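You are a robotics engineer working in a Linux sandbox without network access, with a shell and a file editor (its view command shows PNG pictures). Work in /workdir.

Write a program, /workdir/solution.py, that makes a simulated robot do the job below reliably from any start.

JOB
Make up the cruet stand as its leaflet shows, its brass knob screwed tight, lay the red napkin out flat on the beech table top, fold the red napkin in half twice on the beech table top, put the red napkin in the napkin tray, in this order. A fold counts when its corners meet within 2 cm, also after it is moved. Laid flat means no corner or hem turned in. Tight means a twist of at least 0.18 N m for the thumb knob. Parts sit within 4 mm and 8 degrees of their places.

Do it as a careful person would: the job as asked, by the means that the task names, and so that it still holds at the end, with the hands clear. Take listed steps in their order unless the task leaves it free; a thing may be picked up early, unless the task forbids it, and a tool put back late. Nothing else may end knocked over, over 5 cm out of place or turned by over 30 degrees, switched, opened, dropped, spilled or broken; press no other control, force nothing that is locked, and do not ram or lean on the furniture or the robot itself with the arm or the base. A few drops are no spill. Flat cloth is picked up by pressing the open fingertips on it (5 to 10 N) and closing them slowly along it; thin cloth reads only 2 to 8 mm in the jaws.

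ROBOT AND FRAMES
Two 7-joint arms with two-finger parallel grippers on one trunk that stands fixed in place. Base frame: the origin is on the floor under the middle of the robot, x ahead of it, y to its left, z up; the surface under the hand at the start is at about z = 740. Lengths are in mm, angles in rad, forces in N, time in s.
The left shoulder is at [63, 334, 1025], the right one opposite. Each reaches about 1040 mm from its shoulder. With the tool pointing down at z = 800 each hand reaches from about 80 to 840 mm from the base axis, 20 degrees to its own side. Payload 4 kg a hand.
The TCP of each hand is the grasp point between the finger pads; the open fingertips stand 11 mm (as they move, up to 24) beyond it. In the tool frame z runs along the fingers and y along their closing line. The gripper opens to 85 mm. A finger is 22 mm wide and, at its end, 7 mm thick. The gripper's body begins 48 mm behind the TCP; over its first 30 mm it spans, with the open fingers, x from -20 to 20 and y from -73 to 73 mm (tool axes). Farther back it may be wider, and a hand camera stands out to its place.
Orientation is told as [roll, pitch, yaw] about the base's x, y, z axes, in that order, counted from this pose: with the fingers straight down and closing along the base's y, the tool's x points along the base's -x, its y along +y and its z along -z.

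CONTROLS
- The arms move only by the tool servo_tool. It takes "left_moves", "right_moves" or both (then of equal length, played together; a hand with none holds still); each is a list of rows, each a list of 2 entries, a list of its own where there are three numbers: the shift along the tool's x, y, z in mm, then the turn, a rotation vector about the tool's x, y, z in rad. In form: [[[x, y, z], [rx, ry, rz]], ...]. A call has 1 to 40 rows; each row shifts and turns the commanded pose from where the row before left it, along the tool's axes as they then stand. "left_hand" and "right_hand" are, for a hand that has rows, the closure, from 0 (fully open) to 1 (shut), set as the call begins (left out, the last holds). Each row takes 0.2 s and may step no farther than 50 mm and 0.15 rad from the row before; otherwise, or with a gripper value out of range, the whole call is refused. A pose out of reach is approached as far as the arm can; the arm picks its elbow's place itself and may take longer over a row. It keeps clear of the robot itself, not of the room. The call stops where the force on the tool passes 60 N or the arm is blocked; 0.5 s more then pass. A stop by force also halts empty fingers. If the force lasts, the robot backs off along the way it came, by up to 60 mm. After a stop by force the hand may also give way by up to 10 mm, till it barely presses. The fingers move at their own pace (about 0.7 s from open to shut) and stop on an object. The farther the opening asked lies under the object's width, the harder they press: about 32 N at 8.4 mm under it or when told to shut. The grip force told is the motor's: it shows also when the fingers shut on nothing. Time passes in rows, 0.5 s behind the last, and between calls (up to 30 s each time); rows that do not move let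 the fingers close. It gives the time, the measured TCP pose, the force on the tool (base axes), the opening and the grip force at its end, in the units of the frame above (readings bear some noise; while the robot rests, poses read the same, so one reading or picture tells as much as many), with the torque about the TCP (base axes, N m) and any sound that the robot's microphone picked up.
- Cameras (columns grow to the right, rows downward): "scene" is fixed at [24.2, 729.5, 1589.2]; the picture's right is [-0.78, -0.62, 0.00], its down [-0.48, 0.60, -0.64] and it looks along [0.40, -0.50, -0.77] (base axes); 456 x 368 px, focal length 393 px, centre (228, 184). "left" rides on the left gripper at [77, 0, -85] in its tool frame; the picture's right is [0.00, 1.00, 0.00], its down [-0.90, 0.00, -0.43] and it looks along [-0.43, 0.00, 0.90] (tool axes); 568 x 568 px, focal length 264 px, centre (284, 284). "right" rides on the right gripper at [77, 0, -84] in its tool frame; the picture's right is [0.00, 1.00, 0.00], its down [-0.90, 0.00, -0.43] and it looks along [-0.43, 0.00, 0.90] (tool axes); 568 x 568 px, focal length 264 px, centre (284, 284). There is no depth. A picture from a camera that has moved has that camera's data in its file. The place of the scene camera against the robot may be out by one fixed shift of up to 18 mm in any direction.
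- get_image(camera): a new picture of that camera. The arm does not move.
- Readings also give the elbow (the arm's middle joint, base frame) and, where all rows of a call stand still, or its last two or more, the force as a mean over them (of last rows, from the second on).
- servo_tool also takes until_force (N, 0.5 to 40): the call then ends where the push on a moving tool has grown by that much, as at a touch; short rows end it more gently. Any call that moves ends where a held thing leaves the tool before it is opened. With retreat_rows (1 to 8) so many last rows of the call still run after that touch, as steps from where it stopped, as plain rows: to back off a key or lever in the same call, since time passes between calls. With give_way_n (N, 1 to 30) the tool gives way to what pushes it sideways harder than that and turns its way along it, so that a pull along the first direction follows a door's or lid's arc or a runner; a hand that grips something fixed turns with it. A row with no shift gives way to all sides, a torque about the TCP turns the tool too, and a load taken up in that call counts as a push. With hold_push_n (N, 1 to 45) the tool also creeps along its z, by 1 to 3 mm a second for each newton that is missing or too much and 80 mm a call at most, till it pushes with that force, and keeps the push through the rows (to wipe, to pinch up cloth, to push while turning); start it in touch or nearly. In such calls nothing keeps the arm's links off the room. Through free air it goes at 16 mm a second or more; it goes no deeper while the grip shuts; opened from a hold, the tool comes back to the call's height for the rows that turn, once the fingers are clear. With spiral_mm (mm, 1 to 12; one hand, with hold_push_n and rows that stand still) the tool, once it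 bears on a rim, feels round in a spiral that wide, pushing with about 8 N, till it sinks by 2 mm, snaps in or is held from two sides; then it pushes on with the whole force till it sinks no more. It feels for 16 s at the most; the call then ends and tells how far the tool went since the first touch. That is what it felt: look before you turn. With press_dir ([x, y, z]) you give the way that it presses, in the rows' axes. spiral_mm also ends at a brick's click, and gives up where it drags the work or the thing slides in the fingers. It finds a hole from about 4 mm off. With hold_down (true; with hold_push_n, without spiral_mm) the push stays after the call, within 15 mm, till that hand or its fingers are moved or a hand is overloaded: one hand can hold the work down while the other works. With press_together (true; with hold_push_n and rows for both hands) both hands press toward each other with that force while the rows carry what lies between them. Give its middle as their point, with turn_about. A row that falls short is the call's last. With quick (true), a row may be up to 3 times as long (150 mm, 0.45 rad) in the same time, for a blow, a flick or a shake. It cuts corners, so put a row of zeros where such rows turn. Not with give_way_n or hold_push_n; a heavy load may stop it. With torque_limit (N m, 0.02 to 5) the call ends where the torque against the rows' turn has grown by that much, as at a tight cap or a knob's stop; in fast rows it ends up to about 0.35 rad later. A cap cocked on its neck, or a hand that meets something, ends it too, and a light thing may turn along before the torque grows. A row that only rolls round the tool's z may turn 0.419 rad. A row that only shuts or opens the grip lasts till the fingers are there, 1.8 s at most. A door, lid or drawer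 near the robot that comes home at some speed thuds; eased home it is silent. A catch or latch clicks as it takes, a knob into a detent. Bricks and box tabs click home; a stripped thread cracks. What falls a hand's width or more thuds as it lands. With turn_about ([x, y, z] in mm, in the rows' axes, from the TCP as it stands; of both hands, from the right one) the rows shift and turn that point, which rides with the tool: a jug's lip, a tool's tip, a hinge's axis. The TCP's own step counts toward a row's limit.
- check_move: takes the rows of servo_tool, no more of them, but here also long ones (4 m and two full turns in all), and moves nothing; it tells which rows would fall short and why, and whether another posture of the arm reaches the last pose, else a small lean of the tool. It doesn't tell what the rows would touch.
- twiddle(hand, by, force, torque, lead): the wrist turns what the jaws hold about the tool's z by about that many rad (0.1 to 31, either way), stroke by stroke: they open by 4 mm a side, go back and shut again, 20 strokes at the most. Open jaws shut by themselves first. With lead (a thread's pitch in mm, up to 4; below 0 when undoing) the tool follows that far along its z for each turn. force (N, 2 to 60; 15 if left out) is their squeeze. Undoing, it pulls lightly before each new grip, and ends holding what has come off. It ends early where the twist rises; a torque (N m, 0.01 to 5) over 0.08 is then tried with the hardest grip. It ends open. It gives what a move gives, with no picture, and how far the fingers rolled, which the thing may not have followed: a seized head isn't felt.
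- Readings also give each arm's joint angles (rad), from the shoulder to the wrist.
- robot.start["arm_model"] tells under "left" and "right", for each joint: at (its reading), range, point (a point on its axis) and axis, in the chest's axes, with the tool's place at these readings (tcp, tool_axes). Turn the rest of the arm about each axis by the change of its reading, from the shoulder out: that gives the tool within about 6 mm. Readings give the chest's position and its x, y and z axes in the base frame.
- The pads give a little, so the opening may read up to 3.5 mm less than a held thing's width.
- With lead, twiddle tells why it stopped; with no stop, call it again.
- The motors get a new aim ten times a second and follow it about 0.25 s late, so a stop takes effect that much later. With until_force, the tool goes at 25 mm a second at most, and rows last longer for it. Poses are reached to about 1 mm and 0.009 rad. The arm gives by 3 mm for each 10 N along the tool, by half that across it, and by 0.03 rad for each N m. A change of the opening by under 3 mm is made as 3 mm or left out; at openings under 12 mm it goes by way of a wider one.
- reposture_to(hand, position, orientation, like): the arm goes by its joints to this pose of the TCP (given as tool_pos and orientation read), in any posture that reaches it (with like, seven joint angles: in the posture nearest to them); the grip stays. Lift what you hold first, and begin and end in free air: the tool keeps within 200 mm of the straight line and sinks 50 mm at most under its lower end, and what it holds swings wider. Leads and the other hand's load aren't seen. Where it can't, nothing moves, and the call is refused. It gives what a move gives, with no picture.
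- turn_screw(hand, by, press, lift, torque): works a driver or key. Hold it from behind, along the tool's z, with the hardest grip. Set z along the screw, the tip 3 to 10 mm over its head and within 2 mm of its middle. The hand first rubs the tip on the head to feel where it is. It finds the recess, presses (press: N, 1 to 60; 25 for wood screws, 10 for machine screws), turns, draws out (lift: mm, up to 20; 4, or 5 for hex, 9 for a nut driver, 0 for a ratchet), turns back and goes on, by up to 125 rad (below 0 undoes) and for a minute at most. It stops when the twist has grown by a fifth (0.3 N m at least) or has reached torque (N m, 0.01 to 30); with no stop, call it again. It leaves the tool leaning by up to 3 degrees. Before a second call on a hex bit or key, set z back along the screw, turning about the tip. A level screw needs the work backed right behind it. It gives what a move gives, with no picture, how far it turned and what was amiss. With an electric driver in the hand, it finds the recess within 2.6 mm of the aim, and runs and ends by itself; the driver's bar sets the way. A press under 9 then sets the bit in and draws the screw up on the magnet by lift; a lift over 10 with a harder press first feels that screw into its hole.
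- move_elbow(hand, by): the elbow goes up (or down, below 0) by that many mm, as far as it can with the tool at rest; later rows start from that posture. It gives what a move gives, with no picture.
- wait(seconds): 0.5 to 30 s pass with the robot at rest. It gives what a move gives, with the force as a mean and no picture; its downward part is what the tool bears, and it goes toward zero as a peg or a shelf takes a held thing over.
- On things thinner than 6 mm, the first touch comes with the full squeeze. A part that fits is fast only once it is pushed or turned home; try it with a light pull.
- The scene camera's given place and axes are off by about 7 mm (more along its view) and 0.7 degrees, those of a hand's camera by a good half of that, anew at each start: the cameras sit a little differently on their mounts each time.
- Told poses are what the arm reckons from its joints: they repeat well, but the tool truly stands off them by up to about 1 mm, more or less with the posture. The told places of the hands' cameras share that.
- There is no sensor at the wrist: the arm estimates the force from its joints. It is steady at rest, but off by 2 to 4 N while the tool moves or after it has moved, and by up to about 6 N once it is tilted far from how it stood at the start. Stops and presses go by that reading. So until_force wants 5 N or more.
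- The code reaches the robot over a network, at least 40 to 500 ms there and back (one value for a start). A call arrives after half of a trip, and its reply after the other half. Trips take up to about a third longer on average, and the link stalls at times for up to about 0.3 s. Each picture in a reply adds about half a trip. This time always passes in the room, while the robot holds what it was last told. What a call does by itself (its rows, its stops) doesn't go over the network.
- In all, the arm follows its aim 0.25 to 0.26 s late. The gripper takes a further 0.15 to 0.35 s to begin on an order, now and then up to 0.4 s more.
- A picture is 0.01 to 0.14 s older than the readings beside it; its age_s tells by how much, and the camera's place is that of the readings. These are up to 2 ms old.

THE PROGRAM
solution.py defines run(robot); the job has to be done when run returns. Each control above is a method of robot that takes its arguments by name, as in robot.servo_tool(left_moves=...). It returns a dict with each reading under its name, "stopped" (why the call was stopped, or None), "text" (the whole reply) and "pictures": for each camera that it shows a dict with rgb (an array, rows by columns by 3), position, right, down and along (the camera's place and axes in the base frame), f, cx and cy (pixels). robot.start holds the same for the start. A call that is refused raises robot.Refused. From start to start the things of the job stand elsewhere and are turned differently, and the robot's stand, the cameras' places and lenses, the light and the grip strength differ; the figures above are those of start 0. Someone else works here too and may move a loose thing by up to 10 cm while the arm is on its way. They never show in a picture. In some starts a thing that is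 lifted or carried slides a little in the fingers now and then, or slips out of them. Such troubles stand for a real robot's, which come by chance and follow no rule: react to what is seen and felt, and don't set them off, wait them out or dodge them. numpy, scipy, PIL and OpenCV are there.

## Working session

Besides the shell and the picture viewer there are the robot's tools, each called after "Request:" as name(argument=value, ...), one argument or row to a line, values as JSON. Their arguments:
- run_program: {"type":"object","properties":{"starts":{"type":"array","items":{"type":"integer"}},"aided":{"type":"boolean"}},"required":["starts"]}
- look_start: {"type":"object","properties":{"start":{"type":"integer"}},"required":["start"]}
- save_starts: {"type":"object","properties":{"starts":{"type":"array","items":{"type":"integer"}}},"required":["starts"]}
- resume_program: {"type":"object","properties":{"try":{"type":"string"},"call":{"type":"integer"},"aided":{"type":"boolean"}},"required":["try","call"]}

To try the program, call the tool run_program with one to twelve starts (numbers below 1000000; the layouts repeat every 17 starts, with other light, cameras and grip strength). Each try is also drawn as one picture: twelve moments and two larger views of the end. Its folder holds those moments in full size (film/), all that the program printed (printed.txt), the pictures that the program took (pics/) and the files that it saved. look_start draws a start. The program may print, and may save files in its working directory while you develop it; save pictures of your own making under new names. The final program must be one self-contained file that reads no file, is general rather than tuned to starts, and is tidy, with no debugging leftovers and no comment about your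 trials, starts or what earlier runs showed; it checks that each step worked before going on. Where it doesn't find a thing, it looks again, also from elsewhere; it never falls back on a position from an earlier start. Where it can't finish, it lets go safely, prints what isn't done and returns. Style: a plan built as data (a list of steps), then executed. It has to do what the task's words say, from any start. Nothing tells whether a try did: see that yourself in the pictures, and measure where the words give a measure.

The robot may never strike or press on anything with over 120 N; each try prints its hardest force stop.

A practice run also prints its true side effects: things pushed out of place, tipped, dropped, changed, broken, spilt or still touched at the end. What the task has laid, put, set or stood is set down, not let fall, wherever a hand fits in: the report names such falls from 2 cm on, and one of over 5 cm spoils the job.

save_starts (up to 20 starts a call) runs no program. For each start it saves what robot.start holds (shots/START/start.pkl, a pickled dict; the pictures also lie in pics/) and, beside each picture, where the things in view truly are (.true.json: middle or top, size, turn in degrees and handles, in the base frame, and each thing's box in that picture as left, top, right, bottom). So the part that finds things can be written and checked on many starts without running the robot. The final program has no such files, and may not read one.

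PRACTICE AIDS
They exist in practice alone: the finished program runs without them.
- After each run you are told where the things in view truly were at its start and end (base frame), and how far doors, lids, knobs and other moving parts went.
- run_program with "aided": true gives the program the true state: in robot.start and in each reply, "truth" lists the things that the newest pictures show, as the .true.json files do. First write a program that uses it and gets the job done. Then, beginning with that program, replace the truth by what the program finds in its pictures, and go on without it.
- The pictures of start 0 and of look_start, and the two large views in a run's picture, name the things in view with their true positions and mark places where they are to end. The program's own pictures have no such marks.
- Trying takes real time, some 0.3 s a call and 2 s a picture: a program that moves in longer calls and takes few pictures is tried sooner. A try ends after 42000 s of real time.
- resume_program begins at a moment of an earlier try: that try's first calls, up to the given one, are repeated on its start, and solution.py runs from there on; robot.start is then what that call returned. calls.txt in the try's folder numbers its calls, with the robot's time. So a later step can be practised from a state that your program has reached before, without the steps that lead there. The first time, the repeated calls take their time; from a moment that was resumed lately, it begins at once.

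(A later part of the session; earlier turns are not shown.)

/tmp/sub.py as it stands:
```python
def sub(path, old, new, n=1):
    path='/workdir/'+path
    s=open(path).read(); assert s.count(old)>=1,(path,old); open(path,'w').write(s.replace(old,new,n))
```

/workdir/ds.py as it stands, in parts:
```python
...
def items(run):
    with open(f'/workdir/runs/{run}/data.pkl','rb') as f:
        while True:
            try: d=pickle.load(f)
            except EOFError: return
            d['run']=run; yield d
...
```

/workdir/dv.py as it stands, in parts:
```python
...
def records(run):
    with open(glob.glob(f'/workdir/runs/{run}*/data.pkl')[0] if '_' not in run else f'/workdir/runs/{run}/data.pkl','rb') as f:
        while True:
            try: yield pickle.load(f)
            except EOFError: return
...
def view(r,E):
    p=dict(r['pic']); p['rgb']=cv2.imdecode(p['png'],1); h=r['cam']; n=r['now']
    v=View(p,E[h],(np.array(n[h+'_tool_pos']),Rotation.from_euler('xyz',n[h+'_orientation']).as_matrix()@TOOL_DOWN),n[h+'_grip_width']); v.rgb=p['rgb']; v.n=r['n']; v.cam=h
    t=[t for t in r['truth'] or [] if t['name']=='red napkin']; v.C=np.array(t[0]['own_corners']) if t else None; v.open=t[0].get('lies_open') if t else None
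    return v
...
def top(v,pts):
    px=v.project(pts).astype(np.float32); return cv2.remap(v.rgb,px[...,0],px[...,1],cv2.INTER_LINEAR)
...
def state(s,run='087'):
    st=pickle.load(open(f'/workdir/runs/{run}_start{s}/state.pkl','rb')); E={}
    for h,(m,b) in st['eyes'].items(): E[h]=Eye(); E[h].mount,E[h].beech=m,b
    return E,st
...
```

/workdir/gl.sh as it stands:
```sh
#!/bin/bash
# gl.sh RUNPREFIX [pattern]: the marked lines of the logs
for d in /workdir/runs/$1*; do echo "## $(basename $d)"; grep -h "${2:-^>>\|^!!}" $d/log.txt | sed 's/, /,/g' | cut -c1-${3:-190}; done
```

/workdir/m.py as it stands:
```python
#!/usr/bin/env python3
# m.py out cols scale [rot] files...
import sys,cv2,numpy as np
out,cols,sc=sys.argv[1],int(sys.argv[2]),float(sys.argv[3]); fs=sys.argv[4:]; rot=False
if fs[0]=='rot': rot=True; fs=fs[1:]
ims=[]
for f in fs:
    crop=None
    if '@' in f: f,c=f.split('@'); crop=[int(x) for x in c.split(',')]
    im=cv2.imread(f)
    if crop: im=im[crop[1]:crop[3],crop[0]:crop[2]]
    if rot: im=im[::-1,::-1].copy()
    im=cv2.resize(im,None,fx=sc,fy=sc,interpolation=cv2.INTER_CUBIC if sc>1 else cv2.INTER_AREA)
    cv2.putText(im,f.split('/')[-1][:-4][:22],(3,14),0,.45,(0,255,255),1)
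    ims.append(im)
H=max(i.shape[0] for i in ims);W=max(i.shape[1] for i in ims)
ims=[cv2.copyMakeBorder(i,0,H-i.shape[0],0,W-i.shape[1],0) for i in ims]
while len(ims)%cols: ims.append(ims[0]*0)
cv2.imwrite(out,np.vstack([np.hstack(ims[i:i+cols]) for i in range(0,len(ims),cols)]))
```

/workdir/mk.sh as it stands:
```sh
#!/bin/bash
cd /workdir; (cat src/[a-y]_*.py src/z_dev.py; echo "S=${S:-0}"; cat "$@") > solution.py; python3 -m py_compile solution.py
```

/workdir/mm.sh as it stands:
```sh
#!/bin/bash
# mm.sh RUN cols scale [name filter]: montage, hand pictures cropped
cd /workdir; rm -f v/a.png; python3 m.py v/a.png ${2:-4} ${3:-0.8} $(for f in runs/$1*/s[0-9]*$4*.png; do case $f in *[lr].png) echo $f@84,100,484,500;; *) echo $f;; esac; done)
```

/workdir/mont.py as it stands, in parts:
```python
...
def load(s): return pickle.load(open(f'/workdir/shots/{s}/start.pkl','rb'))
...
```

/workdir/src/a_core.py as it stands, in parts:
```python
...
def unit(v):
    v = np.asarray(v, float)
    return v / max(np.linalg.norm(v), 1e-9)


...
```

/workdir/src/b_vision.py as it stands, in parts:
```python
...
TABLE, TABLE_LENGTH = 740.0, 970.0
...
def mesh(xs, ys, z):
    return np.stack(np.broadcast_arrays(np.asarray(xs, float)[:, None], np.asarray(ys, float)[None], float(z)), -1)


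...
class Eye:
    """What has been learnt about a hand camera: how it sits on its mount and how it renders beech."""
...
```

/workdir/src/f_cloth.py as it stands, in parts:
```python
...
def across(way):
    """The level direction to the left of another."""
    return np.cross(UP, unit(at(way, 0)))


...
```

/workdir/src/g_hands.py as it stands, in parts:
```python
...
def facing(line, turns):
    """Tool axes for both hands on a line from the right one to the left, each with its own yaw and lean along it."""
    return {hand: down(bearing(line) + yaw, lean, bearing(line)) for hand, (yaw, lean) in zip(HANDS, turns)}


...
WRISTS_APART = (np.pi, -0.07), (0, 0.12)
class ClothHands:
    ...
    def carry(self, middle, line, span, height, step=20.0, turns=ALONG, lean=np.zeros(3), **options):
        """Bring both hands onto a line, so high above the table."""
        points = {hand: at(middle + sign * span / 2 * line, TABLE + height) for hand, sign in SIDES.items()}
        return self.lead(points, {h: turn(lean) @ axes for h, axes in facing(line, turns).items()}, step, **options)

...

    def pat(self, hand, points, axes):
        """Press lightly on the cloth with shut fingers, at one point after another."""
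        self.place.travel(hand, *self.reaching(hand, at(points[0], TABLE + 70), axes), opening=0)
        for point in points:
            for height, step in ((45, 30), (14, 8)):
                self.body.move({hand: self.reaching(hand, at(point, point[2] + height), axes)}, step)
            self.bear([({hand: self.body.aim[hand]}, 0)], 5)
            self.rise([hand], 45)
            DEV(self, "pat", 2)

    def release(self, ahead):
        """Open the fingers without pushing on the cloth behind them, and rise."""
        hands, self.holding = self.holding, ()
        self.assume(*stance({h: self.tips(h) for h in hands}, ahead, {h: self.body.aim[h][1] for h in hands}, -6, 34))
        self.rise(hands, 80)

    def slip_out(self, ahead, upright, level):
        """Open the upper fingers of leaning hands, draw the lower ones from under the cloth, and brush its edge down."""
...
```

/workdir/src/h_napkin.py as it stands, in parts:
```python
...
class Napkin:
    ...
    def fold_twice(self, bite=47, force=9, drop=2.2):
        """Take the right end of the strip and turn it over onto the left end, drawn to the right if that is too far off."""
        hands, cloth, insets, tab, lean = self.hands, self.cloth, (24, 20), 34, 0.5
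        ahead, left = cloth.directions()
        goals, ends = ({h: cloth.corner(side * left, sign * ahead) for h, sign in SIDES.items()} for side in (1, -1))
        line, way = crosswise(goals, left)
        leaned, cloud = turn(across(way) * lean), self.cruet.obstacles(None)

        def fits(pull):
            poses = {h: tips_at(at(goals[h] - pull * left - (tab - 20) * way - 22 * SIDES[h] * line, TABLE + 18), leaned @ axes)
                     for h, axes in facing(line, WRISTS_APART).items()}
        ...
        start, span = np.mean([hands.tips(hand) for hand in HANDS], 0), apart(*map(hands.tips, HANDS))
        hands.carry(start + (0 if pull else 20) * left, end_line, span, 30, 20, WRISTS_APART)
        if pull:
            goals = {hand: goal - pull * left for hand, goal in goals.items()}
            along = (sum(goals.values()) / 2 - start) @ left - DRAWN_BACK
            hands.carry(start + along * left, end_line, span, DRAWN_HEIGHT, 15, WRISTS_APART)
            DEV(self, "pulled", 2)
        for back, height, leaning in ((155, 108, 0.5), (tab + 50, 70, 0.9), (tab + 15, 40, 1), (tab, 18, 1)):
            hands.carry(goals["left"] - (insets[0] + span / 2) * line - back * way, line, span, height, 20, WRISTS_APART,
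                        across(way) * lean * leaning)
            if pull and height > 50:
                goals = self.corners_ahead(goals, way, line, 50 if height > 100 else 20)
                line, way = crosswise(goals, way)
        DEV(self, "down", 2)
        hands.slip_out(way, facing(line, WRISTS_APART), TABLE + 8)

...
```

```bash
cd /workdir; ./gl.sh 135 | grep -v 'same\|goals' | cut -c1-170; ./mm.sh 135 3 0.8
```

```text
## 135_start4
>>   pat      #9 order 0321 [564,122,741] [[-1,-3,1],[15,7,7],[0,1,19]] SPREAD 20 18 tips [([400,420,1069],85.3),([562,93,792],0.0)]
>>   pat      #14 order 0321 [564,122,741] [[-1,-3,1],[15,7,6],[0,2,17]] SPREAD 19 18 tips [([400,420,1069],85.3),([563,113,792],0.0)]
>> packet call 18 t 1049.5 open 0.27 area 0.239 order 0321 [564,122,741] [[-1,-3,1],[15,7,6],[0,2,17]] SPREAD 19 18
>>   size [164. 169.] 0.96
>>   scooped  #37 order 0321 [564,122,741] [[0,-2,1],[15,8,6],[0,3,18]] SPREAD 19 18 tips [([400,420,1069],85.3),([487,53,743],11.9)]
>>   drag     #40 order 3021 [496,-67,741] [[0,14,1],[14,17,2],[-1,13,5]] SPREAD 22 22 tips [([400,420,1069],85.3),([424,-115,800],11.6)]
>>   drag     #42 order 0321 [495,-139,769] [[0,-16,0],[15,-2,6],[-1,-8,11]] SPREAD 21 20 tips [([400,420,1069],85.3),([424,-225,804],11.6)]
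>>   drag     #44 order 3012 [495,-222,746] [[0,17,2],[-2,10,5],[16,15,5]] SPREAD 22 21 tips [([400,420,1069],85.3),([424,-286,789],11.6)]
>>   drag     #46 order 3021 [496,-221,746] [[-1,17,2],[15,16,7],[-3,10,13]] SPREAD 23 21 tips [([400,420,1069],85.3),([425,-295,756],11.6)]
>> stowed call 51 t 1086.9 open 0.24 area 0.215 order 3021 [496,-227,746] [[-2,16,2],[15,16,6],[-3,8,14]] SPREAD 22 21
>>   size [149. 166.] 0.86
>>   pat      #57 order 3021 [496,-227,746] [[-2,16,2],[15,16,6],[-3,8,14]] SPREAD 22 21 tips [([400,420,1069],85.3),([501,-246,804],0.0)]
>>   pat      #62 order 3021 [496,-227,746] [[-2,16,2],[15,16,6],[-3,8,14]] SPREAD 22 21 tips [([400,420,1069],85.3),([500,-226,801],0.0)]
>> stowed call 65 t 1101.4 open 0.24 area 0.214 order 3021 [496,-227,746] [[-2,16,2],[15,16,6],[-3,8,14]] SPREAD 22 21
>>   size [149. 166.] 0.86
```

View /workdir/v/a.png

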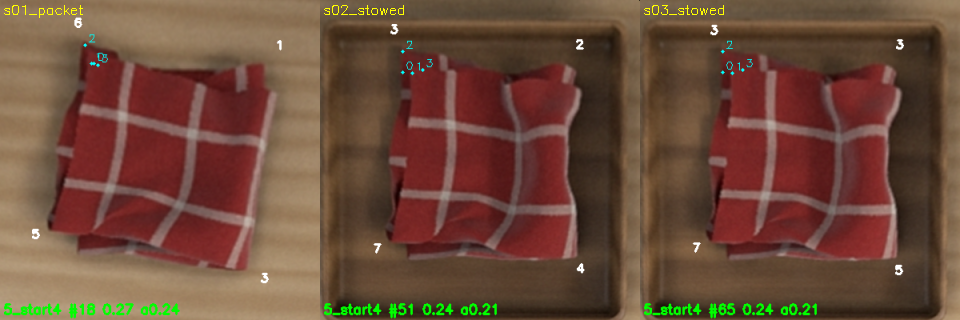

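```bash
cd /workdir; python3 - <<'E'
s=open('/workdir/src/g_hands.py').read()
a=s.index('    def pat(self'); b=s.index('    def release(self')
open('/workdir/src/g_hands.py','w').write(s[:a]+s[b:])
E
cat >> dv.py <<'E'
def svs(run):
    d=glob.glob(f'/workdir/runs/{run}*')[0]; st=pickle.load(open(d+'/state.pkl','rb')); E={}
    for h,(m,b) in st['eyes'].items(): E[h]=Eye(); E[h].mount,E[h].beech=m,b
    out=[]
    for r in records(d.split('/')[-1]):
        if r['cam']!='scene': v=view(r,E); v.tag=r['tag']; out.append(v)
    return out,st
def rect(v,c,half=130,n=400,z=743,marks=()):
    g=(np.arange(n)-(n-1)/2)*half*2/n; im=top(v,mesh(c[0]-g,c[1]-g,z)).copy()
    for k in marks: cv2.circle(im,(int(n/2+(c[1]-k[1])*n/2/half),int(n/2+(c[0]-k[0])*n/2/half)),2,(0,255,255),-1)
    cv2.putText(im,f'{v.n}{v.cam[0]}',(3,14),0,.5,(255,255,0),1); return im
def sheet(ims,cols,name='/workdir/v/a.png'):
    ims=list(ims)+[np.zeros_like(ims[0])]*(-len(ims)%cols)
    cv2.imwrite(name,np.vstack([np.hstack(ims[i:i+cols]) for i in range(0,len(ims),cols)])[:,:,::-1])
E
python3 - <<'E'
exec(open('/workdir/dv.py').read())
V,st=svs('132'); print([(v.n,v.cam) for v in V])
R=[v for v in V if v.cam=='right']
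sheet([rect(R[0],(480,170),marks=R[0].C)]+[rect(v,(480,90),marks=v.C) for v in R[-3:]],4)
E
./gl.sh 132 | grep goals
```

```text
[(3, 'right'), (7, 'right'), (26, 'left'), (27, 'right'), (29, 'left'), (30, 'right'), (49, 'right')]
>>   goals [547,129,741] [413,130,741]
>>   goals [548,129,741] [411,128,741]
```

View /workdir/v/a.png

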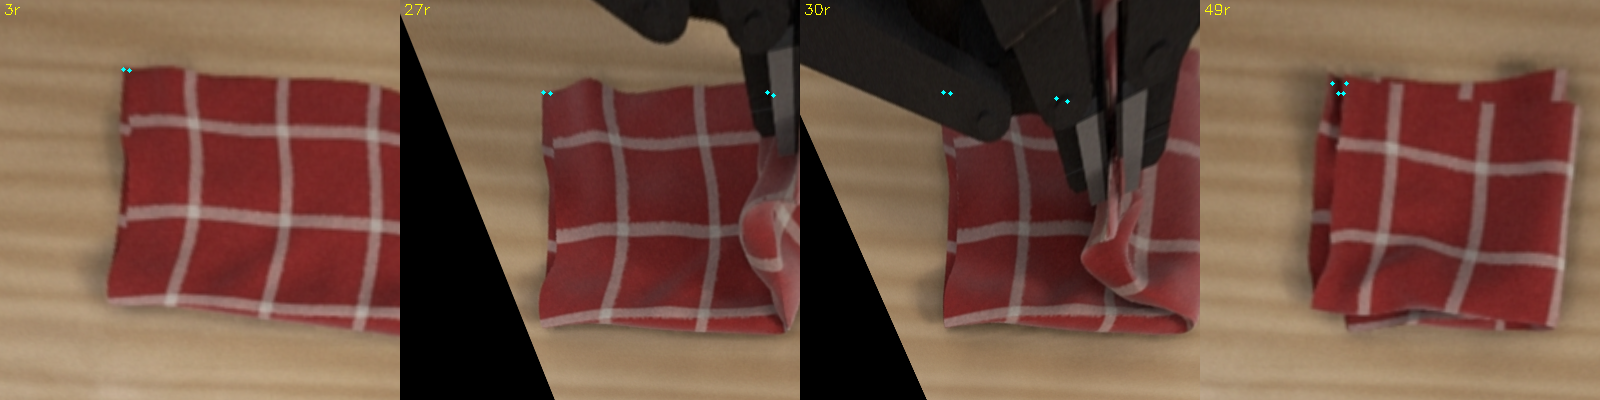

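```bash
cd /workdir; python3 - <<'E'
exec(open('/tmp/sub.py').read())
h='src/h_napkin.py'
sub(h,'''            hands.carry(goals["left"] - (insets[0] + span / 2) * line - back * way, line, span, height, 20, WRISTS_APART,
                        across(way) * lean * leaning)
''','''            slant = unit(span * line + 14 * way)
            hands.carry(goals["left"] - (insets[0] + 5) * line - back * way - span / 2 * slant, slant, span, height, 20,
                        WRISTS_APART, across(way) * lean * leaning)
''')
sub(h,'''        hands.slip_out(way, facing(line, WRISTS_APART), TABLE + 8)''','''        hands.slip_out(way, facing(slant, WRISTS_APART), TABLE + 8)''')
sub(h,"(24, 20), 34, 0.5","(24, 20), 35, 0.5")
E
S=0 ./mk.sh exp/dv2.py exp/loop.py
```

```text
(no output)
```

Request:
run_program(
  starts=[44,38,50,52,54,56,57,58,59,63,64,65],
  aided=true,
)

```text
start 44: the program ran to its end; ended at 2974 s after 1516 calls; force stops 0; side effects: tt napkin is still touched; picture: runs/136_start44/film.png
truly, at the start (base frame, mm): cruet stand middle [633.0, 317.0, 803.0], turned -4.0 degrees; handle post middle [464.0, 329.0, 796.0], turned -92.0 degrees; salt shaker middle [339.0, 191.0, 778.0], turned -53.0 degrees; pepper shaker middle [556.0, 151.0, 778.0], turned -170.0 degrees; sesame oil cruet middle [529.0, 69.0, 784.0], turned -12.0 degrees; rice vinegar cruet middle [448.0, 1.0, 784.0], turned 9.0 degrees; thumb knob middle [353.0, 390.0, 751.0], turned -68.0 degrees; red napkin middle [722.0, -320.0, 770.0], its own corners [[682.0, -197.0, 759.0], [629.0, -377.0, 756.0], [782.0, -439.0, 757.0], [809.0, -262.0, 757.0]], 32% lying open; beech table top top [648.0, -50.0, 740.0], turned -90.0 degrees; napkin tray top [458.0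, -370.0, 745.0], turned -90.0 degrees; peg board middle [434.0, 330.0, 755.0], turned -92.0 degrees; napkin tray middle [458.0, -370.0, 754.0], turned -90.0 degrees; linen basket middle [721.0, -321.0, 758.0], turned -100.0 degrees; leaflet middle [869.0, 173.0, 873.0], turned -87.0 degrees
truly, at the end (base frame, mm): cruet stand middle [576.0, 345.0, 803.0], turned 0.0 degrees; handle post middle [576.0, 345.0, 810.0], turned -67.0 degrees; salt shaker middle [537.0, 305.0, 790.0], turned -12.0 degrees; pepper shaker middle [616.0, 305.0, 790.0], turned -34.0 degrees; sesame oil cruet middle [538.0, 384.0, 796.0], turned -87.0 degrees; rice vinegar cruet middle [616.0, 383.0, 796.0], turned -124.0 degrees; thumb knob middle [576.0, 345.0, 865.0], turned -30.0 degrees; red napkin middle [644.0, 32.0, 895.0], its own corners [[602.0, -75.0, 983.0], [650.0, -81.0, 784.0], [625.0, 182.0, 762.0], [596.0, 123.0, 988.0]], 18% lying open; beech table top top [648.0, -50.0, 740.0], turned -90.0 degrees; napkin tray top [458.0, -370.0, 745.0], turned -90.0 degrees; leaflet middle [869.0, 173.0, 873.0], turned -87.0 degrees; linen basket middle [721.0, -321.0, 758.0], turned -100.0 degrees; peg board middle [434.0, 330.0, 755.0], turned -92.0 degrees; napkin tray middle [458.0, -370.0, 754.0], turned -90.0 degrees
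Trouble with 'find the cruet stand and its parts': the colours of the wells cannot be made out
All steps are done.
Trouble with 'flat': the napkin is not in the right hand
Trouble with 'flat': the napkin would not lie flat
Trouble with 'flat': the napkin would not lie flat

start 38: the program ran to its end; ended at 3064 s after 1699 calls; force stops 0; side effects: none; picture: runs/136_start38/film.png
truly, at the start (base frame, mm): cruet stand middle [565.0, 253.0, 803.0], turned -69.0 degrees; handle post middle [419.0, 491.0, 796.0], turned -93.0 degrees; salt shaker middle [400.0, 207.0, 778.0], turned 45.0 degrees; pepper shaker middle [279.0, 488.0, 778.0], turned 118.0 degrees; sesame oil cruet middle [468.0, 397.0, 784.0], turned -160.0 degrees; rice vinegar cruet middle [373.0, 306.0, 784.0], turned 91.0 degrees; thumb knob middle [346.0, 537.0, 756.0], turned 165.0 degrees; red napkin middle [661.0, -243.0, 770.0], its own corners [[610.0, -124.0, 759.0], [573.0, -307.0, 756.0], [730.0, -357.0, 757.0], [742.0, -178.0, 757.0]], 32% lying open; beech table top top [598.0, 50.0, 740.0], turned -90.0 degrees; napkin tray top [408.0, -270.0, 745.0], turned -90.0 degrees; leaflet middle [800.0, 292.0, 873.0], turned -86.0 degrees; napkin tray middle [408.0, -270.0, 754.0], turned -90.0 degrees; peg board middle [389.0, 492.0, 755.0], turned -93.0 degrees; linen basket middle [659.0, -244.0, 758.0], turned -95.0 degrees
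truly, at the end (base frame, mm): cruet stand middle [562.0, 444.0, 803.0], turned -72.0 degrees; handle post middle [562.0, 444.0, 810.0], turned -85.0 degrees; salt shaker middle [512.0, 469.0, 790.0], turned 28.0 degrees; pepper shaker middle [536.0, 394.0, 790.0], turned 31.0 degrees; sesame oil cruet middle [586.0, 493.0, 796.0], turned 85.0 degrees; rice vinegar cruet middle [611.0, 419.0, 796.0], turned -129.0 degrees; thumb knob middle [562.0, 444.0, 865.0], turned 168.0 degrees; red napkin middle [414.0, 132.0, 747.0], its own corners [[501.0, 281.0, 741.0], [334.0, 203.0, 741.0], [305.0, 44.0, 746.0], [541.0, -2.0, 746.0]], 72% lying open; beech table top top [598.0, 50.0, 740.0], turned -90.0 degrees; leaflet middle [800.0, 292.0, 873.0], turned -86.0 degrees; peg board middle [389.0, 491.0, 755.0], turned -93.0 degrees; napkin tray middle [408.0, -270.0, 754.0], turned -90.0 degrees
Trouble with 'put the pepper shaker in its well': stopped in row 9 (left hand): the held thing left the tool; the commanded pose is now the measured one
Trouble with 'put the pepper shaker in its well': the pepper shaker is no longer where it was
All steps are done.
Trouble with 'flat': the napkin would not lie flat
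Trouble with 'flat': the napkin would not lie flat
Trouble with 'flat': the napkin would not lie flat

start 50: the program ran to its end; ended at 2799 s after 1435 calls; force stops 0; side effects: tt napkin is still touched; picture: runs/136_start50/film.png
truly, at the start (base frame, mm): cruet stand middle [702.0, 249.0, 803.0], turned -81.0 degrees; handle post middle [561.0, 331.0, 796.0], turned -88.0 degrees; salt shaker middle [431.0, 137.0, 778.0], turned -94.0 degrees; pepper shaker middle [549.0, 237.0, 778.0], turned -71.0 degrees; sesame oil cruet middle [449.0, 38.0, 784.0], turned 39.0 degrees; rice vinegar cruet middle [577.0, 98.0, 784.0], turned 77.0 degrees; thumb knob middle [634.0, 85.0, 751.0], turned -90.0 degrees; red napkin middle [793.0, -384.0, 770.0], its own corners [[738.0, -266.0, 759.0], [707.0, -451.0, 756.0], [866.0, -495.0, 757.0], [872.0, -315.0, 757.0]], 31% lying open; beech table top top [748.0, -100.0, 740.0], turned -90.0 degrees; napkin tray top [558.0, -420.0, 745.0], turned -90.0 degrees; napkin tray middle [558.0, -420.0, 754.0], turned -90.0 degrees; peg board middle [531.0, 330.0, 755.0], turned -88.0 degrees; linen basket middle [791.0, -385.0, 758.0], turned -93.0 degrees
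truly, at the end (base frame, mm): cruet stand middle [672.0, 350.0, 803.0], turned -84.0 degrees; handle post middle [672.0, 349.0, 810.0], turned -99.0 degrees; salt shaker middle [629.0, 384.0, 790.0], turned -155.0 degrees; pepper shaker middle [656.0, 306.0, 784.0], turned -49.0 degrees; sesame oil cruet middle [707.0, 393.0, 796.0], turned -89.0 degrees; rice vinegar cruet middle [732.0, 335.0, 790.0], turned -150.0 degrees; thumb knob middle [672.0, 350.0, 865.0], turned 136.0 degrees; red napkin middle [603.0, 2.0, 744.0], its own corners [[464.0, 179.0, 740.0], [466.0, -115.0, 740.0], [723.0, -122.0, 748.0], [724.0, 100.0, 758.0]], 79% lying open; beech table top top [748.0, -100.0, 740.0], turned -90.0 degrees; napkin tray top [558.0, -420.0, 745.0], turned -90.0 degrees; peg board middle [531.0, 330.0, 755.0], turned -88.0 degrees; napkin tray middle [558.0, -420.0, 754.0], turned -90.0 degrees; linen basket middle [791.0, -385.0, 758.0], turned -93.0 degrees
All steps are done.
Trouble with 'flat': the napkin would not lie flat
Trouble with 'flat': the napkin would not lie flat
Trouble with 'flat': the napkin is not in the left hand
Trouble while letting go: stopped in row 4 (left hand): the arm was blocked; the commanded pose is now the measured one
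Trouble with 'flat': stopped in row 4 (right hand): the arm was blocked; the commanded pose is now the measured one

start 52: the program ran to its end; ended at 2955 s after 1338 calls; force stops 0; side effects: tt napkin is still touched; picture: runs/136_start52/film.png
truly, at the start (base frame, mm): cruet stand middle [659.0, 187.0, 803.0], turned -142.0 degrees; handle post middle [492.0, 449.0, 796.0], turned -94.0 degrees; salt shaker middle [414.0, 209.0, 778.0], turned 176.0 degrees; pepper shaker middle [530.0, 344.0, 778.0], turned -1.0 degrees; sesame oil cruet middle [402.0, 363.0, 784.0], turned -102.0 degrees; rice vinegar cruet middle [408.0, 119.0, 784.0], turned 19.0 degrees; thumb knob middle [589.0, 456.0, 751.0], turned 152.0 degrees; red napkin middle [741.0, -240.0, 770.0], its own corners [[677.0, -126.0, 759.0], [661.0, -313.0, 756.0], [822.0, -345.0, 757.0], [815.0, -165.0, 757.0]], 33% lying open; napkin tray top [508.0, -270.0, 745.0], turned -90.0 degrees; napkin tray middle [508.0, -270.0, 754.0], turned -90.0 degrees; linen basket middle [740.0, -241.0, 758.0], turned -89.0 degrees; peg board middle [462.0, 451.0, 755.0], turned -94.0 degrees; leaflet middle [898.0, 199.0, 873.0], turned -91.0 degrees
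truly, at the end (base frame, mm): cruet stand middle [662.0, 439.0, 803.0], turned -146.0 degrees; handle post middle [662.0, 439.0, 810.0], turned -101.0 degrees; salt shaker middle [672.0, 494.0, 790.0], turned 67.0 degrees; pepper shaker middle [607.0, 450.0, 790.0], turned -13.0 degrees; sesame oil cruet middle [717.0, 429.0, 796.0], turned 74.0 degrees; rice vinegar cruet middle [652.0, 385.0, 796.0], turned 101.0 degrees; thumb knob middle [662.0, 439.0, 865.0], turned 132.0 degrees; red napkin middle [569.0, 82.0, 773.0], its own corners [[635.0, 176.0, 744.0], [546.0, 45.0, 749.0], [625.0, 159.0, 757.0], [633.0, 152.0, 747.0]], 20% lying open; beech table top top [698.0, 50.0, 740.0], turned -90.0 degrees; napkin tray top [508.0, -270.0, 745.0], turned -90.0 degrees; peg board middle [462.0, 451.0, 755.0], turned -94.0 degrees; leaflet middle [898.0, 199.0, 873.0], turned -91.0 degrees; napkin tray middle [508.0, -270.0, 754.0], turned -90.0 degrees; linen basket middle [738.0, -241.0, 758.0], turned -88.0 degrees
Trouble with 'start the knob on the thread': the thumb knob is no longer where it was
Trouble with 'put the pepper shaker in its well': the pepper shaker has turned in the fingers
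All steps are done.
Trouble with 'flat': the napkin would not lie flat

start 54: the program ran to its end; ended at 2738 s after 1347 calls; force stops 0; side effects: tt napkin is still touched; picture: runs/136_start54/film.png
truly, at the start (base frame, mm): cruet stand middle [580.0, 233.0, 803.0], turned 65.0 degrees; handle post middle [446.0, 401.0, 796.0], turned -91.0 degrees; salt shaker middle [618.0, 411.0, 778.0], turned 162.0 degrees; pepper shaker middle [351.0, 205.0, 778.0], turned 147.0 degrees; sesame oil cruet middle [357.0, 575.0, 784.0], turned 18.0 degrees; rice vinegar cruet middle [540.0, 532.0, 784.0], turned 27.0 degrees; thumb knob middle [414.0, 284.0, 751.0], turned 123.0 degrees; red napkin middle [733.0, -199.0, 770.0], its own corners [[739.0, -69.0, 759.0], [627.0, -219.0, 756.0], [747.0, -331.0, 757.0], [835.0, -175.0, 757.0]], 32% lying open; beech table top top [598.0, 100.0, 740.0], turned -90.0 degrees; napkin tray top [408.0, -220.0, 745.0], turned -90.0 degrees; peg board middle [416.0, 402.0, 755.0], turned -91.0 degrees; leaflet middle [807.0, 312.0, 873.0], turned -86.0 degrees; napkin tray middle [408.0, -220.0, 754.0], turned -90.0 degrees
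truly, at the end (base frame, mm): cruet stand middle [582.0, 495.0, 803.0], turned 65.0 degrees; handle post middle [582.0, 495.0, 810.0], turned -98.0 degrees; salt shaker middle [601.0, 443.0, 790.0], turned -85.0 degrees; pepper shaker middle [635.0, 515.0, 790.0], turned -19.0 degrees; sesame oil cruet middle [530.0, 476.0, 796.0], turned 70.0 degrees; rice vinegar cruet middle [564.0, 547.0, 796.0], turned -48.0 degrees; thumb knob middle [582.0, 495.0, 865.0], turned 107.0 degrees; red napkin middle [462.0, 136.0, 745.0], its own corners [[538.0, 300.0, 741.0], [336.0, 251.0, 743.0], [328.0, -11.0, 741.0], [578.0, 60.0, 752.0]], 79% lying open; beech table top top [598.0, 100.0, 740.0], turned -90.0 degrees; peg board middle [423.0, 420.0, 755.0], turned -107.0 degrees; napkin tray middle [408.0, -220.0, 754.0], turned -90.0 degrees; linen basket middle [731.0, -198.0, 758.0], turned -120.0 degrees
All steps are done.
Trouble with 'flat': the napkin would not lie flat
Trouble with 'flat': the napkin would not lie flat
Trouble with 'flat': the fingers do not get hold of the napkin

start 56: the program ran to its end; ended at 2875 s after 1380 calls; force stops 0; side effects: tt napkin is still touched; picture: runs/136_start56/film.png
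truly, at the start (base frame, mm): cruet stand middle [660.0, 368.0, 803.0], turned 120.0 degrees; handle post middle [409.0, 408.0, 796.0], turned -94.0 degrees; salt shaker middle [703.0, 171.0, 778.0], turned -126.0 degrees; pepper shaker middle [574.0, 91.0, 778.0], turned 171.0 degrees; sesame oil cruet middle [377.0, 173.0, 784.0], turned -54.0 degrees; rice vinegar cruet middle [369.0, 282.0, 784.0], turned -117.0 degrees; thumb knob middle [306.0, 410.0, 751.0], turned -31.0 degrees; red napkin middle [753.0, -267.0, 770.0], its own corners [[737.0, -138.0, 759.0], [651.0, -304.0, 756.0], [788.0, -395.0, 757.0], [850.0, -227.0, 757.0]], 32% lying open; beech table top top [648.0, 0.0, 740.0], turned -90.0 degrees; napkin tray top [458.0, -320.0, 745.0], turned -90.0 degrees; peg board middle [379.0, 410.0, 755.0], turned -94.0 degrees; napkin tray middle [458.0, -320.0, 754.0], turned -90.0 degrees; leaflet middle [885.0, 261.0, 873.0], turned -90.0 degrees
truly, at the end (base frame, mm): cruet stand middle [661.0, 395.0, 803.0], turned 127.0 degrees; handle post middle [661.0, 395.0, 810.0], turned -75.0 degrees; salt shaker middle [717.0, 387.0, 790.0], turned 46.0 degrees; pepper shaker middle [669.0, 451.0, 790.0], turned 73.0 degrees; sesame oil cruet middle [654.0, 339.0, 796.0], turned 20.0 degrees; rice vinegar cruet middle [606.0, 401.0, 796.0], turned -101.0 degrees; thumb knob middle [661.0, 395.0, 865.0], turned -40.0 degrees; red napkin middle [522.0, -26.0, 757.0], its own corners [[499.0, -49.0, 741.0], [584.0, 22.0, 741.0], [610.0, 25.0, 752.0], [500.0, 8.0, 776.0]], 17% lying open; beech table top top [648.0, 0.0, 740.0], turned -90.0 degrees; napkin tray top [458.0, -320.0, 745.0], turned -90.0 degrees; linen basket middle [750.0, -267.0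, 758.0], turned -111.0 degrees; napkin tray middle [458.0, -320.0, 754.0], turned -90.0 degrees; splash collar middle [423.0, -615.0, 753.0], turned -90.0 degrees; leaflet middle [885.0, 261.0, 873.0], turned -90.0 degrees
All steps are done.
Trouble with 'flat': the napkin would not lie flat
Trouble with 'flat': the napkin would not lie flat
Trouble with 'flat': the napkin is not in the left hand
Trouble with 'flat': the napkin is not in the left hand

start 57: the program ran to its end; ended at 2756 s after 1421 calls; force stops 0; side effects: tt napkin is still touched; picture: runs/136_start57/film.png
truly, at the start (base frame, mm): cruet stand middle [614.0, 238.0, 803.0], turned -89.0 degrees; handle post middle [415.0, 352.0, 796.0], turned -95.0 degrees; salt shaker middle [335.0, 126.0, 778.0], turned -148.0 degrees; pepper shaker middle [453.0, 258.0, 778.0], turned 80.0 degrees; sesame oil cruet middle [471.0, 168.0, 784.0], turned 32.0 degrees; rice vinegar cruet middle [530.0, 38.0, 784.0], turned -152.0 degrees; thumb knob middle [401.0, 398.0, 751.0], turned -5.0 degrees; red napkin middle [812.0, -315.0, 770.0], its own corners [[823.0, -186.0, 759.0], [705.0, -331.0, 756.0], [821.0, -448.0, 757.0], [915.0, -295.0, 757.0]], 32% lying open; beech table top top [648.0, -50.0, 740.0], turned -90.0 degrees; napkin tray top [458.0, -370.0, 745.0], turned -90.0 degrees; peg board middle [385.0, 355.0, 755.0], turned -95.0 degrees; napkin tray middle [458.0, -370.0, 754.0], turned -90.0 degrees; leaflet middle [868.0, 214.0, 873.0], turned -89.0 degrees
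truly, at the end (base frame, mm): cruet stand middle [612.0, 345.0, 803.0], turned -90.0 degrees; handle post middle [613.0, 345.0, 810.0], turned -80.0 degrees; salt shaker middle [572.0, 385.0, 790.0], turned 129.0 degrees; pepper shaker middle [573.0, 307.0, 790.0], turned 125.0 degrees; sesame oil cruet middle [651.0, 386.0, 796.0], turned -102.0 degrees; rice vinegar cruet middle [652.0, 307.0, 796.0], turned -17.0 degrees; thumb knob middle [612.0, 345.0, 865.0], turned 73.0 degrees; red napkin middle [428.0, 46.0, 775.0], its own corners [[591.0, -53.0, 741.0], [455.0, 129.0, 753.0], [417.0, 147.0, 755.0], [363.0, -103.0, 743.0]], 44% lying open; beech table top top [648.0, -50.0, 740.0], turned -90.0 degrees; peg board middle [386.0, 355.0, 755.0], turned -95.0 degrees; napkin tray middle [458.0, -370.0, 754.0], turned -90.0 degrees
Trouble with 'put the post over the rod': stopped in row 2 (left hand): the held thing left the tool; the commanded pose is now the measured one
All steps are done.
Trouble with 'flat': the right hand cannot reach [ 715. -137.  839.]
Trouble with 'flat': the napkin would not lie flat
Trouble with 'flat': the napkin would not lie flat

start 58: the program ran to its end; ended at 2967 s after 1320 calls; force stops 0; side effects: tt napkin is still touched; picture: runs/136_start58/film.png
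truly, at the start (base frame, mm): cruet stand middle [691.0, 426.0, 803.0], turned -15.0 degrees; handle post middle [480.0, 469.0, 796.0], turned -109.0 degrees; salt shaker middle [400.0, 250.0, 778.0], turned -143.0 degrees; pepper shaker middle [570.0, 485.0, 778.0], turned -13.0 degrees; sesame oil cruet middle [482.0, 147.0, 784.0], turned 74.0 degrees; rice vinegar cruet middle [404.0, 376.0, 784.0], turned 89.0 degrees; thumb knob middle [642.0, 244.0, 751.0], turned -66.0 degrees; red napkin middle [789.0, -300.0, 770.0], its own corners [[721.0, -189.0, 759.0], [712.0, -376.0, 756.0], [874.0, -402.0, 757.0], [860.0, -223.0, 757.0]], 32% lying open; beech table top top [698.0, 50.0, 740.0], turned -90.0 degrees; napkin tray top [508.0, -270.0, 745.0], turned -90.0 degrees; napkin tray middle [508.0, -270.0, 754.0], turned -90.0 degrees; peg board middle [451.0, 479.0, 755.0], turned -109.0 degrees; linen basket middle [788.0, -301.0, 758.0], turned -87.0 degrees
truly, at the end (base frame, mm): cruet stand middle [691.0, 426.0, 803.0], turned -15.0 degrees; handle post middle [692.0, 426.0, 810.0], turned -95.0 degrees; salt shaker middle [642.0, 398.0, 790.0], turned -119.0 degrees; pepper shaker middle [718.0, 378.0, 790.0], turned 107.0 degrees; sesame oil cruet middle [663.0, 473.0, 796.0], turned 14.0 degrees; rice vinegar cruet middle [739.0, 454.0, 796.0], turned -52.0 degrees; thumb knob middle [691.0, 426.0, 865.0], turned -52.0 degrees; red napkin middle [411.0, 64.0, 752.0], its own corners [[358.0, -48.0, 754.0], [433.0, -50.0, 753.0], [430.0, 214.0, 750.0], [375.0, 167.0, 758.0]], 22% lying open; beech table top top [698.0, 50.0, 740.0], turned -90.0 degrees; napkin tray middle [508.0, -270.0, 754.0], turned -90.0 degrees; peg board middle [451.0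, 479.0, 755.0], turned -109.0 degrees
All steps are done.
Trouble with 'flat': the napkin would not lie flat
Trouble with 'flat': the napkin would not lie flat

start 59: the program ran to its end; ended at 2929 s after 1498 calls; force stops 0; side effects: tt napkin is still touched; picture: runs/136_start59/film.png
truly, at the start (base frame, mm): cruet stand middle [722.0, 333.0, 803.0], turned 86.0 degrees; handle post middle [576.0, 414.0, 796.0], turned -94.0 degrees; salt shaker middle [560.0, 324.0, 778.0], turned 139.0 degrees; pepper shaker middle [465.0, 137.0, 778.0], turned -166.0 degrees; sesame oil cruet middle [462.0, 338.0, 784.0], turned 166.0 degrees; rice vinegar cruet middle [605.0, 94.0, 784.0], turned 30.0 degrees; thumb knob middle [544.0, 172.0, 751.0], turned 118.0 degrees; red napkin middle [842.0, -280.0, 770.0], its own corners [[729.0, -217.0, 759.0], [812.0, -384.0, 756.0], [966.0, -328.0, 757.0], [867.0, -178.0, 757.0]], 32% lying open; beech table top top [748.0, 0.0, 740.0], turned -90.0 degrees; napkin tray top [558.0, -320.0, 745.0], turned -90.0 degrees; napkin tray middle [558.0, -320.0, 754.0], turned -90.0 degrees; peg board middle [546.0, 416.0, 755.0], turned -94.0 degrees; linen basket middle [841.0, -282.0, 758.0], turned -57.0 degrees
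truly, at the end (base frame, mm): cruet stand middle [721.0, 395.0, 803.0], turned 86.0 degrees; handle post middle [722.0, 395.0, 810.0], turned -117.0 degrees; salt shaker middle [757.0, 353.0, 790.0], turned -79.0 degrees; pepper shaker middle [763.0, 431.0, 790.0], turned 50.0 degrees; sesame oil cruet middle [680.0, 358.0, 796.0], turned -133.0 degrees; rice vinegar cruet middle [685.0, 436.0, 796.0], turned -22.0 degrees; thumb knob middle [721.0, 395.0, 865.0], turned 155.0 degrees; red napkin middle [563.0, 58.0, 744.0], its own corners [[648.0, -112.0, 741.0], [669.0, 178.0, 751.0], [433.0, 197.0, 740.0], [444.0, -64.0, 740.0]], 77% lying open; beech table top top [748.0, 0.0, 740.0], turned -90.0 degrees; peg board middle [546.0, 416.0, 755.0], turned -94.0 degrees; napkin tray middle [558.0, -320.0, 754.0], turned -90.0 degrees
Trouble with 'start the knob on the thread': the thumb knob has turned in the fingers
All steps are done.
Trouble with 'flat': the napkin would not lie flat
Trouble with 'flat': the napkin would not lie flat

start 63: the program ran to its end; ended at 2960 s after 1393 calls; force stops 0; side effects: tt napkin is still touched; picture: runs/136_start63/film.png
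truly, at the start (base frame, mm): cruet stand middle [590.0, 251.0, 803.0], turned -155.0 degrees; handle post middle [467.0, 420.0, 796.0], turned -74.0 degrees; salt shaker middle [394.0, 246.0, 778.0], turned 158.0 degrees; pepper shaker middle [336.0, 480.0, 778.0], turned 87.0 degrees; sesame oil cruet middle [319.0, 317.0, 784.0], turned 26.0 degrees; rice vinegar cruet middle [383.0, 64.0, 784.0], turned -24.0 degrees; thumb knob middle [335.0, 191.0, 751.0], turned 137.0 degrees; red napkin middle [719.0, -308.0, 770.0], its own corners [[713.0, -179.0, 759.0], [615.0, -338.0, 756.0], [746.0, -439.0, 757.0], [819.0, -275.0, 757.0]], 32% lying open; beech table top top [598.0, 0.0, 740.0], turned -90.0 degrees; napkin tray top [408.0, -320.0, 745.0], turned -90.0 degrees; napkin tray middle [408.0, -320.0, 754.0], turned -90.0 degrees; leaflet middle [816.0, 255.0, 873.0], turned -95.0 degrees; peg board middle [438.0, 412.0, 755.0], turned -74.0 degrees; linen basket middle [718.0, -309.0, 758.0], turned -115.0 degrees
truly, at the end (base frame, mm): cruet stand middle [610.0, 394.0, 803.0], turned -159.0 degrees; handle post middle [610.0, 394.0, 810.0], turned -80.0 degrees; salt shaker middle [633.0, 445.0, 790.0], turned 50.0 degrees; pepper shaker middle [560.0, 417.0, 790.0], turned 53.0 degrees; sesame oil cruet middle [661.0, 371.0, 796.0], turned 157.0 degrees; rice vinegar cruet middle [587.0, 343.0, 796.0], turned 40.0 degrees; thumb knob middle [610.0, 394.0, 865.0], turned 112.0 degrees; red napkin middle [511.0, 33.0, 743.0], its own corners [[352.0, 190.0, 741.0], [647.0, 193.0, 740.0], [655.0, -125.0, 742.0], [421.0, -100.0, 741.0]], 89% lying open; beech table top top [598.0, 0.0, 740.0], turned -90.0 degrees; napkin tray top [408.0, -320.0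, 745.0], turned -90.0 degrees; leaflet middle [816.0, 255.0, 873.0], turned -95.0 degrees; linen basket middle [716.0, -308.0, 758.0], turned -114.0 degrees; peg board middle [438.0, 412.0, 755.0], turned -74.0 degrees; napkin tray middle [408.0, -320.0, 754.0], turned -90.0 degrees
All steps are done.
Trouble with 'fold1': the napkin is not in the left hand
Trouble with 'flat': the napkin is not in the left hand
Trouble with 'flat': the left hand cannot reach [345. -92. 904.]
Trouble with 'flat': the left hand cannot reach [345. -92. 904.]
Trouble with 'flat': the left hand cannot reach [349. -75. 904.]

start 64: the program ran to its end; ended at 2819 s after 1598 calls; force stops 0; side effects: tt napkin is still touched; picture: runs/136_start64/film.png
truly, at the start (base frame, mm): cruet stand middle [671.0, 417.0, 803.0], turned 101.0 degrees; handle post middle [466.0, 494.0, 796.0], turned -102.0 degrees; salt shaker middle [585.0, 541.0, 778.0], turned -48.0 degrees; pepper shaker middle [565.0, 174.0, 778.0], turned 53.0 degrees; sesame oil cruet middle [415.0, 179.0, 784.0], turned 151.0 degrees; rice vinegar cruet middle [404.0, 423.0, 784.0], turned 0.0 degrees; thumb knob middle [404.0, 589.0, 751.0], turned 107.0 degrees; red napkin middle [766.0, -114.0, 770.0], its own corners [[735.0, 12.0, 759.0], [669.0, -163.0, 756.0], [816.0, -238.0, 757.0], [857.0, -63.0, 757.0]], 32% lying open; beech table top top [698.0, 100.0, 740.0], turned -90.0 degrees; napkin tray top [508.0, -220.0, 745.0], turned -90.0 degrees; napkin tray middle [508.0, -220.0, 754.0], turned -90.0 degrees; peg board middle [436.0, 500.0, 755.0], turned -102.0 degrees; linen basket middle [764.0, -115.0, 758.0], turned -104.0 degrees; leaflet middle [921.0, 282.0, 873.0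], turned -86.0 degrees
truly, at the end (base frame, mm): cruet stand middle [679.0, 549.0, 803.0], turned 91.0 degrees; handle post middle [679.0, 549.0, 810.0], turned -76.0 degrees; salt shaker middle [718.0, 511.0, 790.0], turned 85.0 degrees; pepper shaker middle [717.0, 588.0, 790.0], turned -84.0 degrees; sesame oil cruet middle [641.0, 509.0, 796.0], turned -153.0 degrees; rice vinegar cruet middle [639.0, 587.0, 796.0], turned -40.0 degrees; thumb knob middle [679.0, 549.0, 865.0], turned 93.0 degrees; red napkin middle [373.0, 191.0, 906.0], its own corners [[410.0, 338.0, 983.0], [373.0, 291.0, 741.0], [415.0, 93.0, 807.0], [413.0, 124.0, 963.0]], 21% lying open; beech table top top [698.0, 100.0, 740.0], turned -90.0 degrees; peg board middle [439.0, 511.0, 755.0], turned -107.0 degrees; napkin tray middle [508.0, -220.0, 754.0], turned -90.0 degrees
All steps are done.
Trouble with 'flat': the napkin is not in the right hand
Trouble with 'flat': the napkin would not lie flat
Trouble with 'flat': the napkin is not in the left hand
Trouble with 'flat': the napkin would not lie flat

start 65: the program ran to its end; ended at 2862 s after 1451 calls; force stops 0; side effects: tt napkin is still touched; picture: runs/136_start65/film.png
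truly, at the start (base frame, mm): cruet stand middle [667.0, 110.0, 803.0], turned -113.0 degrees; handle post middle [538.0, 392.0, 796.0], turned -74.0 degrees; salt shaker middle [517.0, 266.0, 778.0], turned 53.0 degrees; pepper shaker middle [479.0, 37.0, 778.0], turned 44.0 degrees; sesame oil cruet middle [444.0, 277.0, 784.0], turned -143.0 degrees; rice vinegar cruet middle [600.0, 284.0, 784.0], turned 17.0 degrees; thumb knob middle [612.0, 341.0, 751.0], turned -60.0 degrees; red napkin middle [798.0, -372.0, 770.0], its own corners [[808.0, -242.0, 759.0], [691.0, -388.0, 756.0], [808.0, -504.0, 757.0], [901.0, -351.0, 757.0]], 32% lying open; beech table top top [698.0, -50.0, 740.0], turned -90.0 degrees; napkin tray top [508.0, -370.0, 745.0], turned -90.0 degrees; napkin tray middle [508.0, -370.0, 754.0], turned -90.0 degrees; linen basket middle [797.0, -372.0, 758.0], turned -122.0 degrees; peg board middle [509.0, 383.0, 755.0], turned -74.0 degrees; splash collar middle [473.0, -665.0, 753.0], turned -90.0 degrees
truly, at the end (base frame, mm): cruet stand middle [672.0, 344.0, 803.0], turned -114.0 degrees; handle post middle [671.0, 344.0, 810.0], turned -23.0 degrees; salt shaker middle [652.0, 396.0, 790.0], turned -24.0 degrees; pepper shaker middle [620.0, 324.0, 790.0], turned 68.0 degrees; sesame oil cruet middle [724.0, 364.0, 796.0], turned 58.0 degrees; rice vinegar cruet middle [692.0, 292.0, 796.0], turned 124.0 degrees; thumb knob middle [672.0, 344.0, 865.0], turned -32.0 degrees; red napkin middle [544.0, 46.0, 946.0], its own corners [[517.0, 197.0, 820.0], [519.0, 153.0, 1059.0], [505.0, -87.0, 1072.0], [499.0, -69.0, 787.0]], 14% lying open; beech table top top [698.0, -50.0, 740.0], turned -90.0 degrees; napkin tray top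 [508.0, -370.0, 745.0], turned -90.0 degrees; peg board middle [509.0, 383.0, 755.0], turned -74.0 degrees
All steps are done.
Trouble with 'flat': the right hand cannot reach [ 713. -178.  839.]
Trouble with 'flat': the napkin would not lie flat
```

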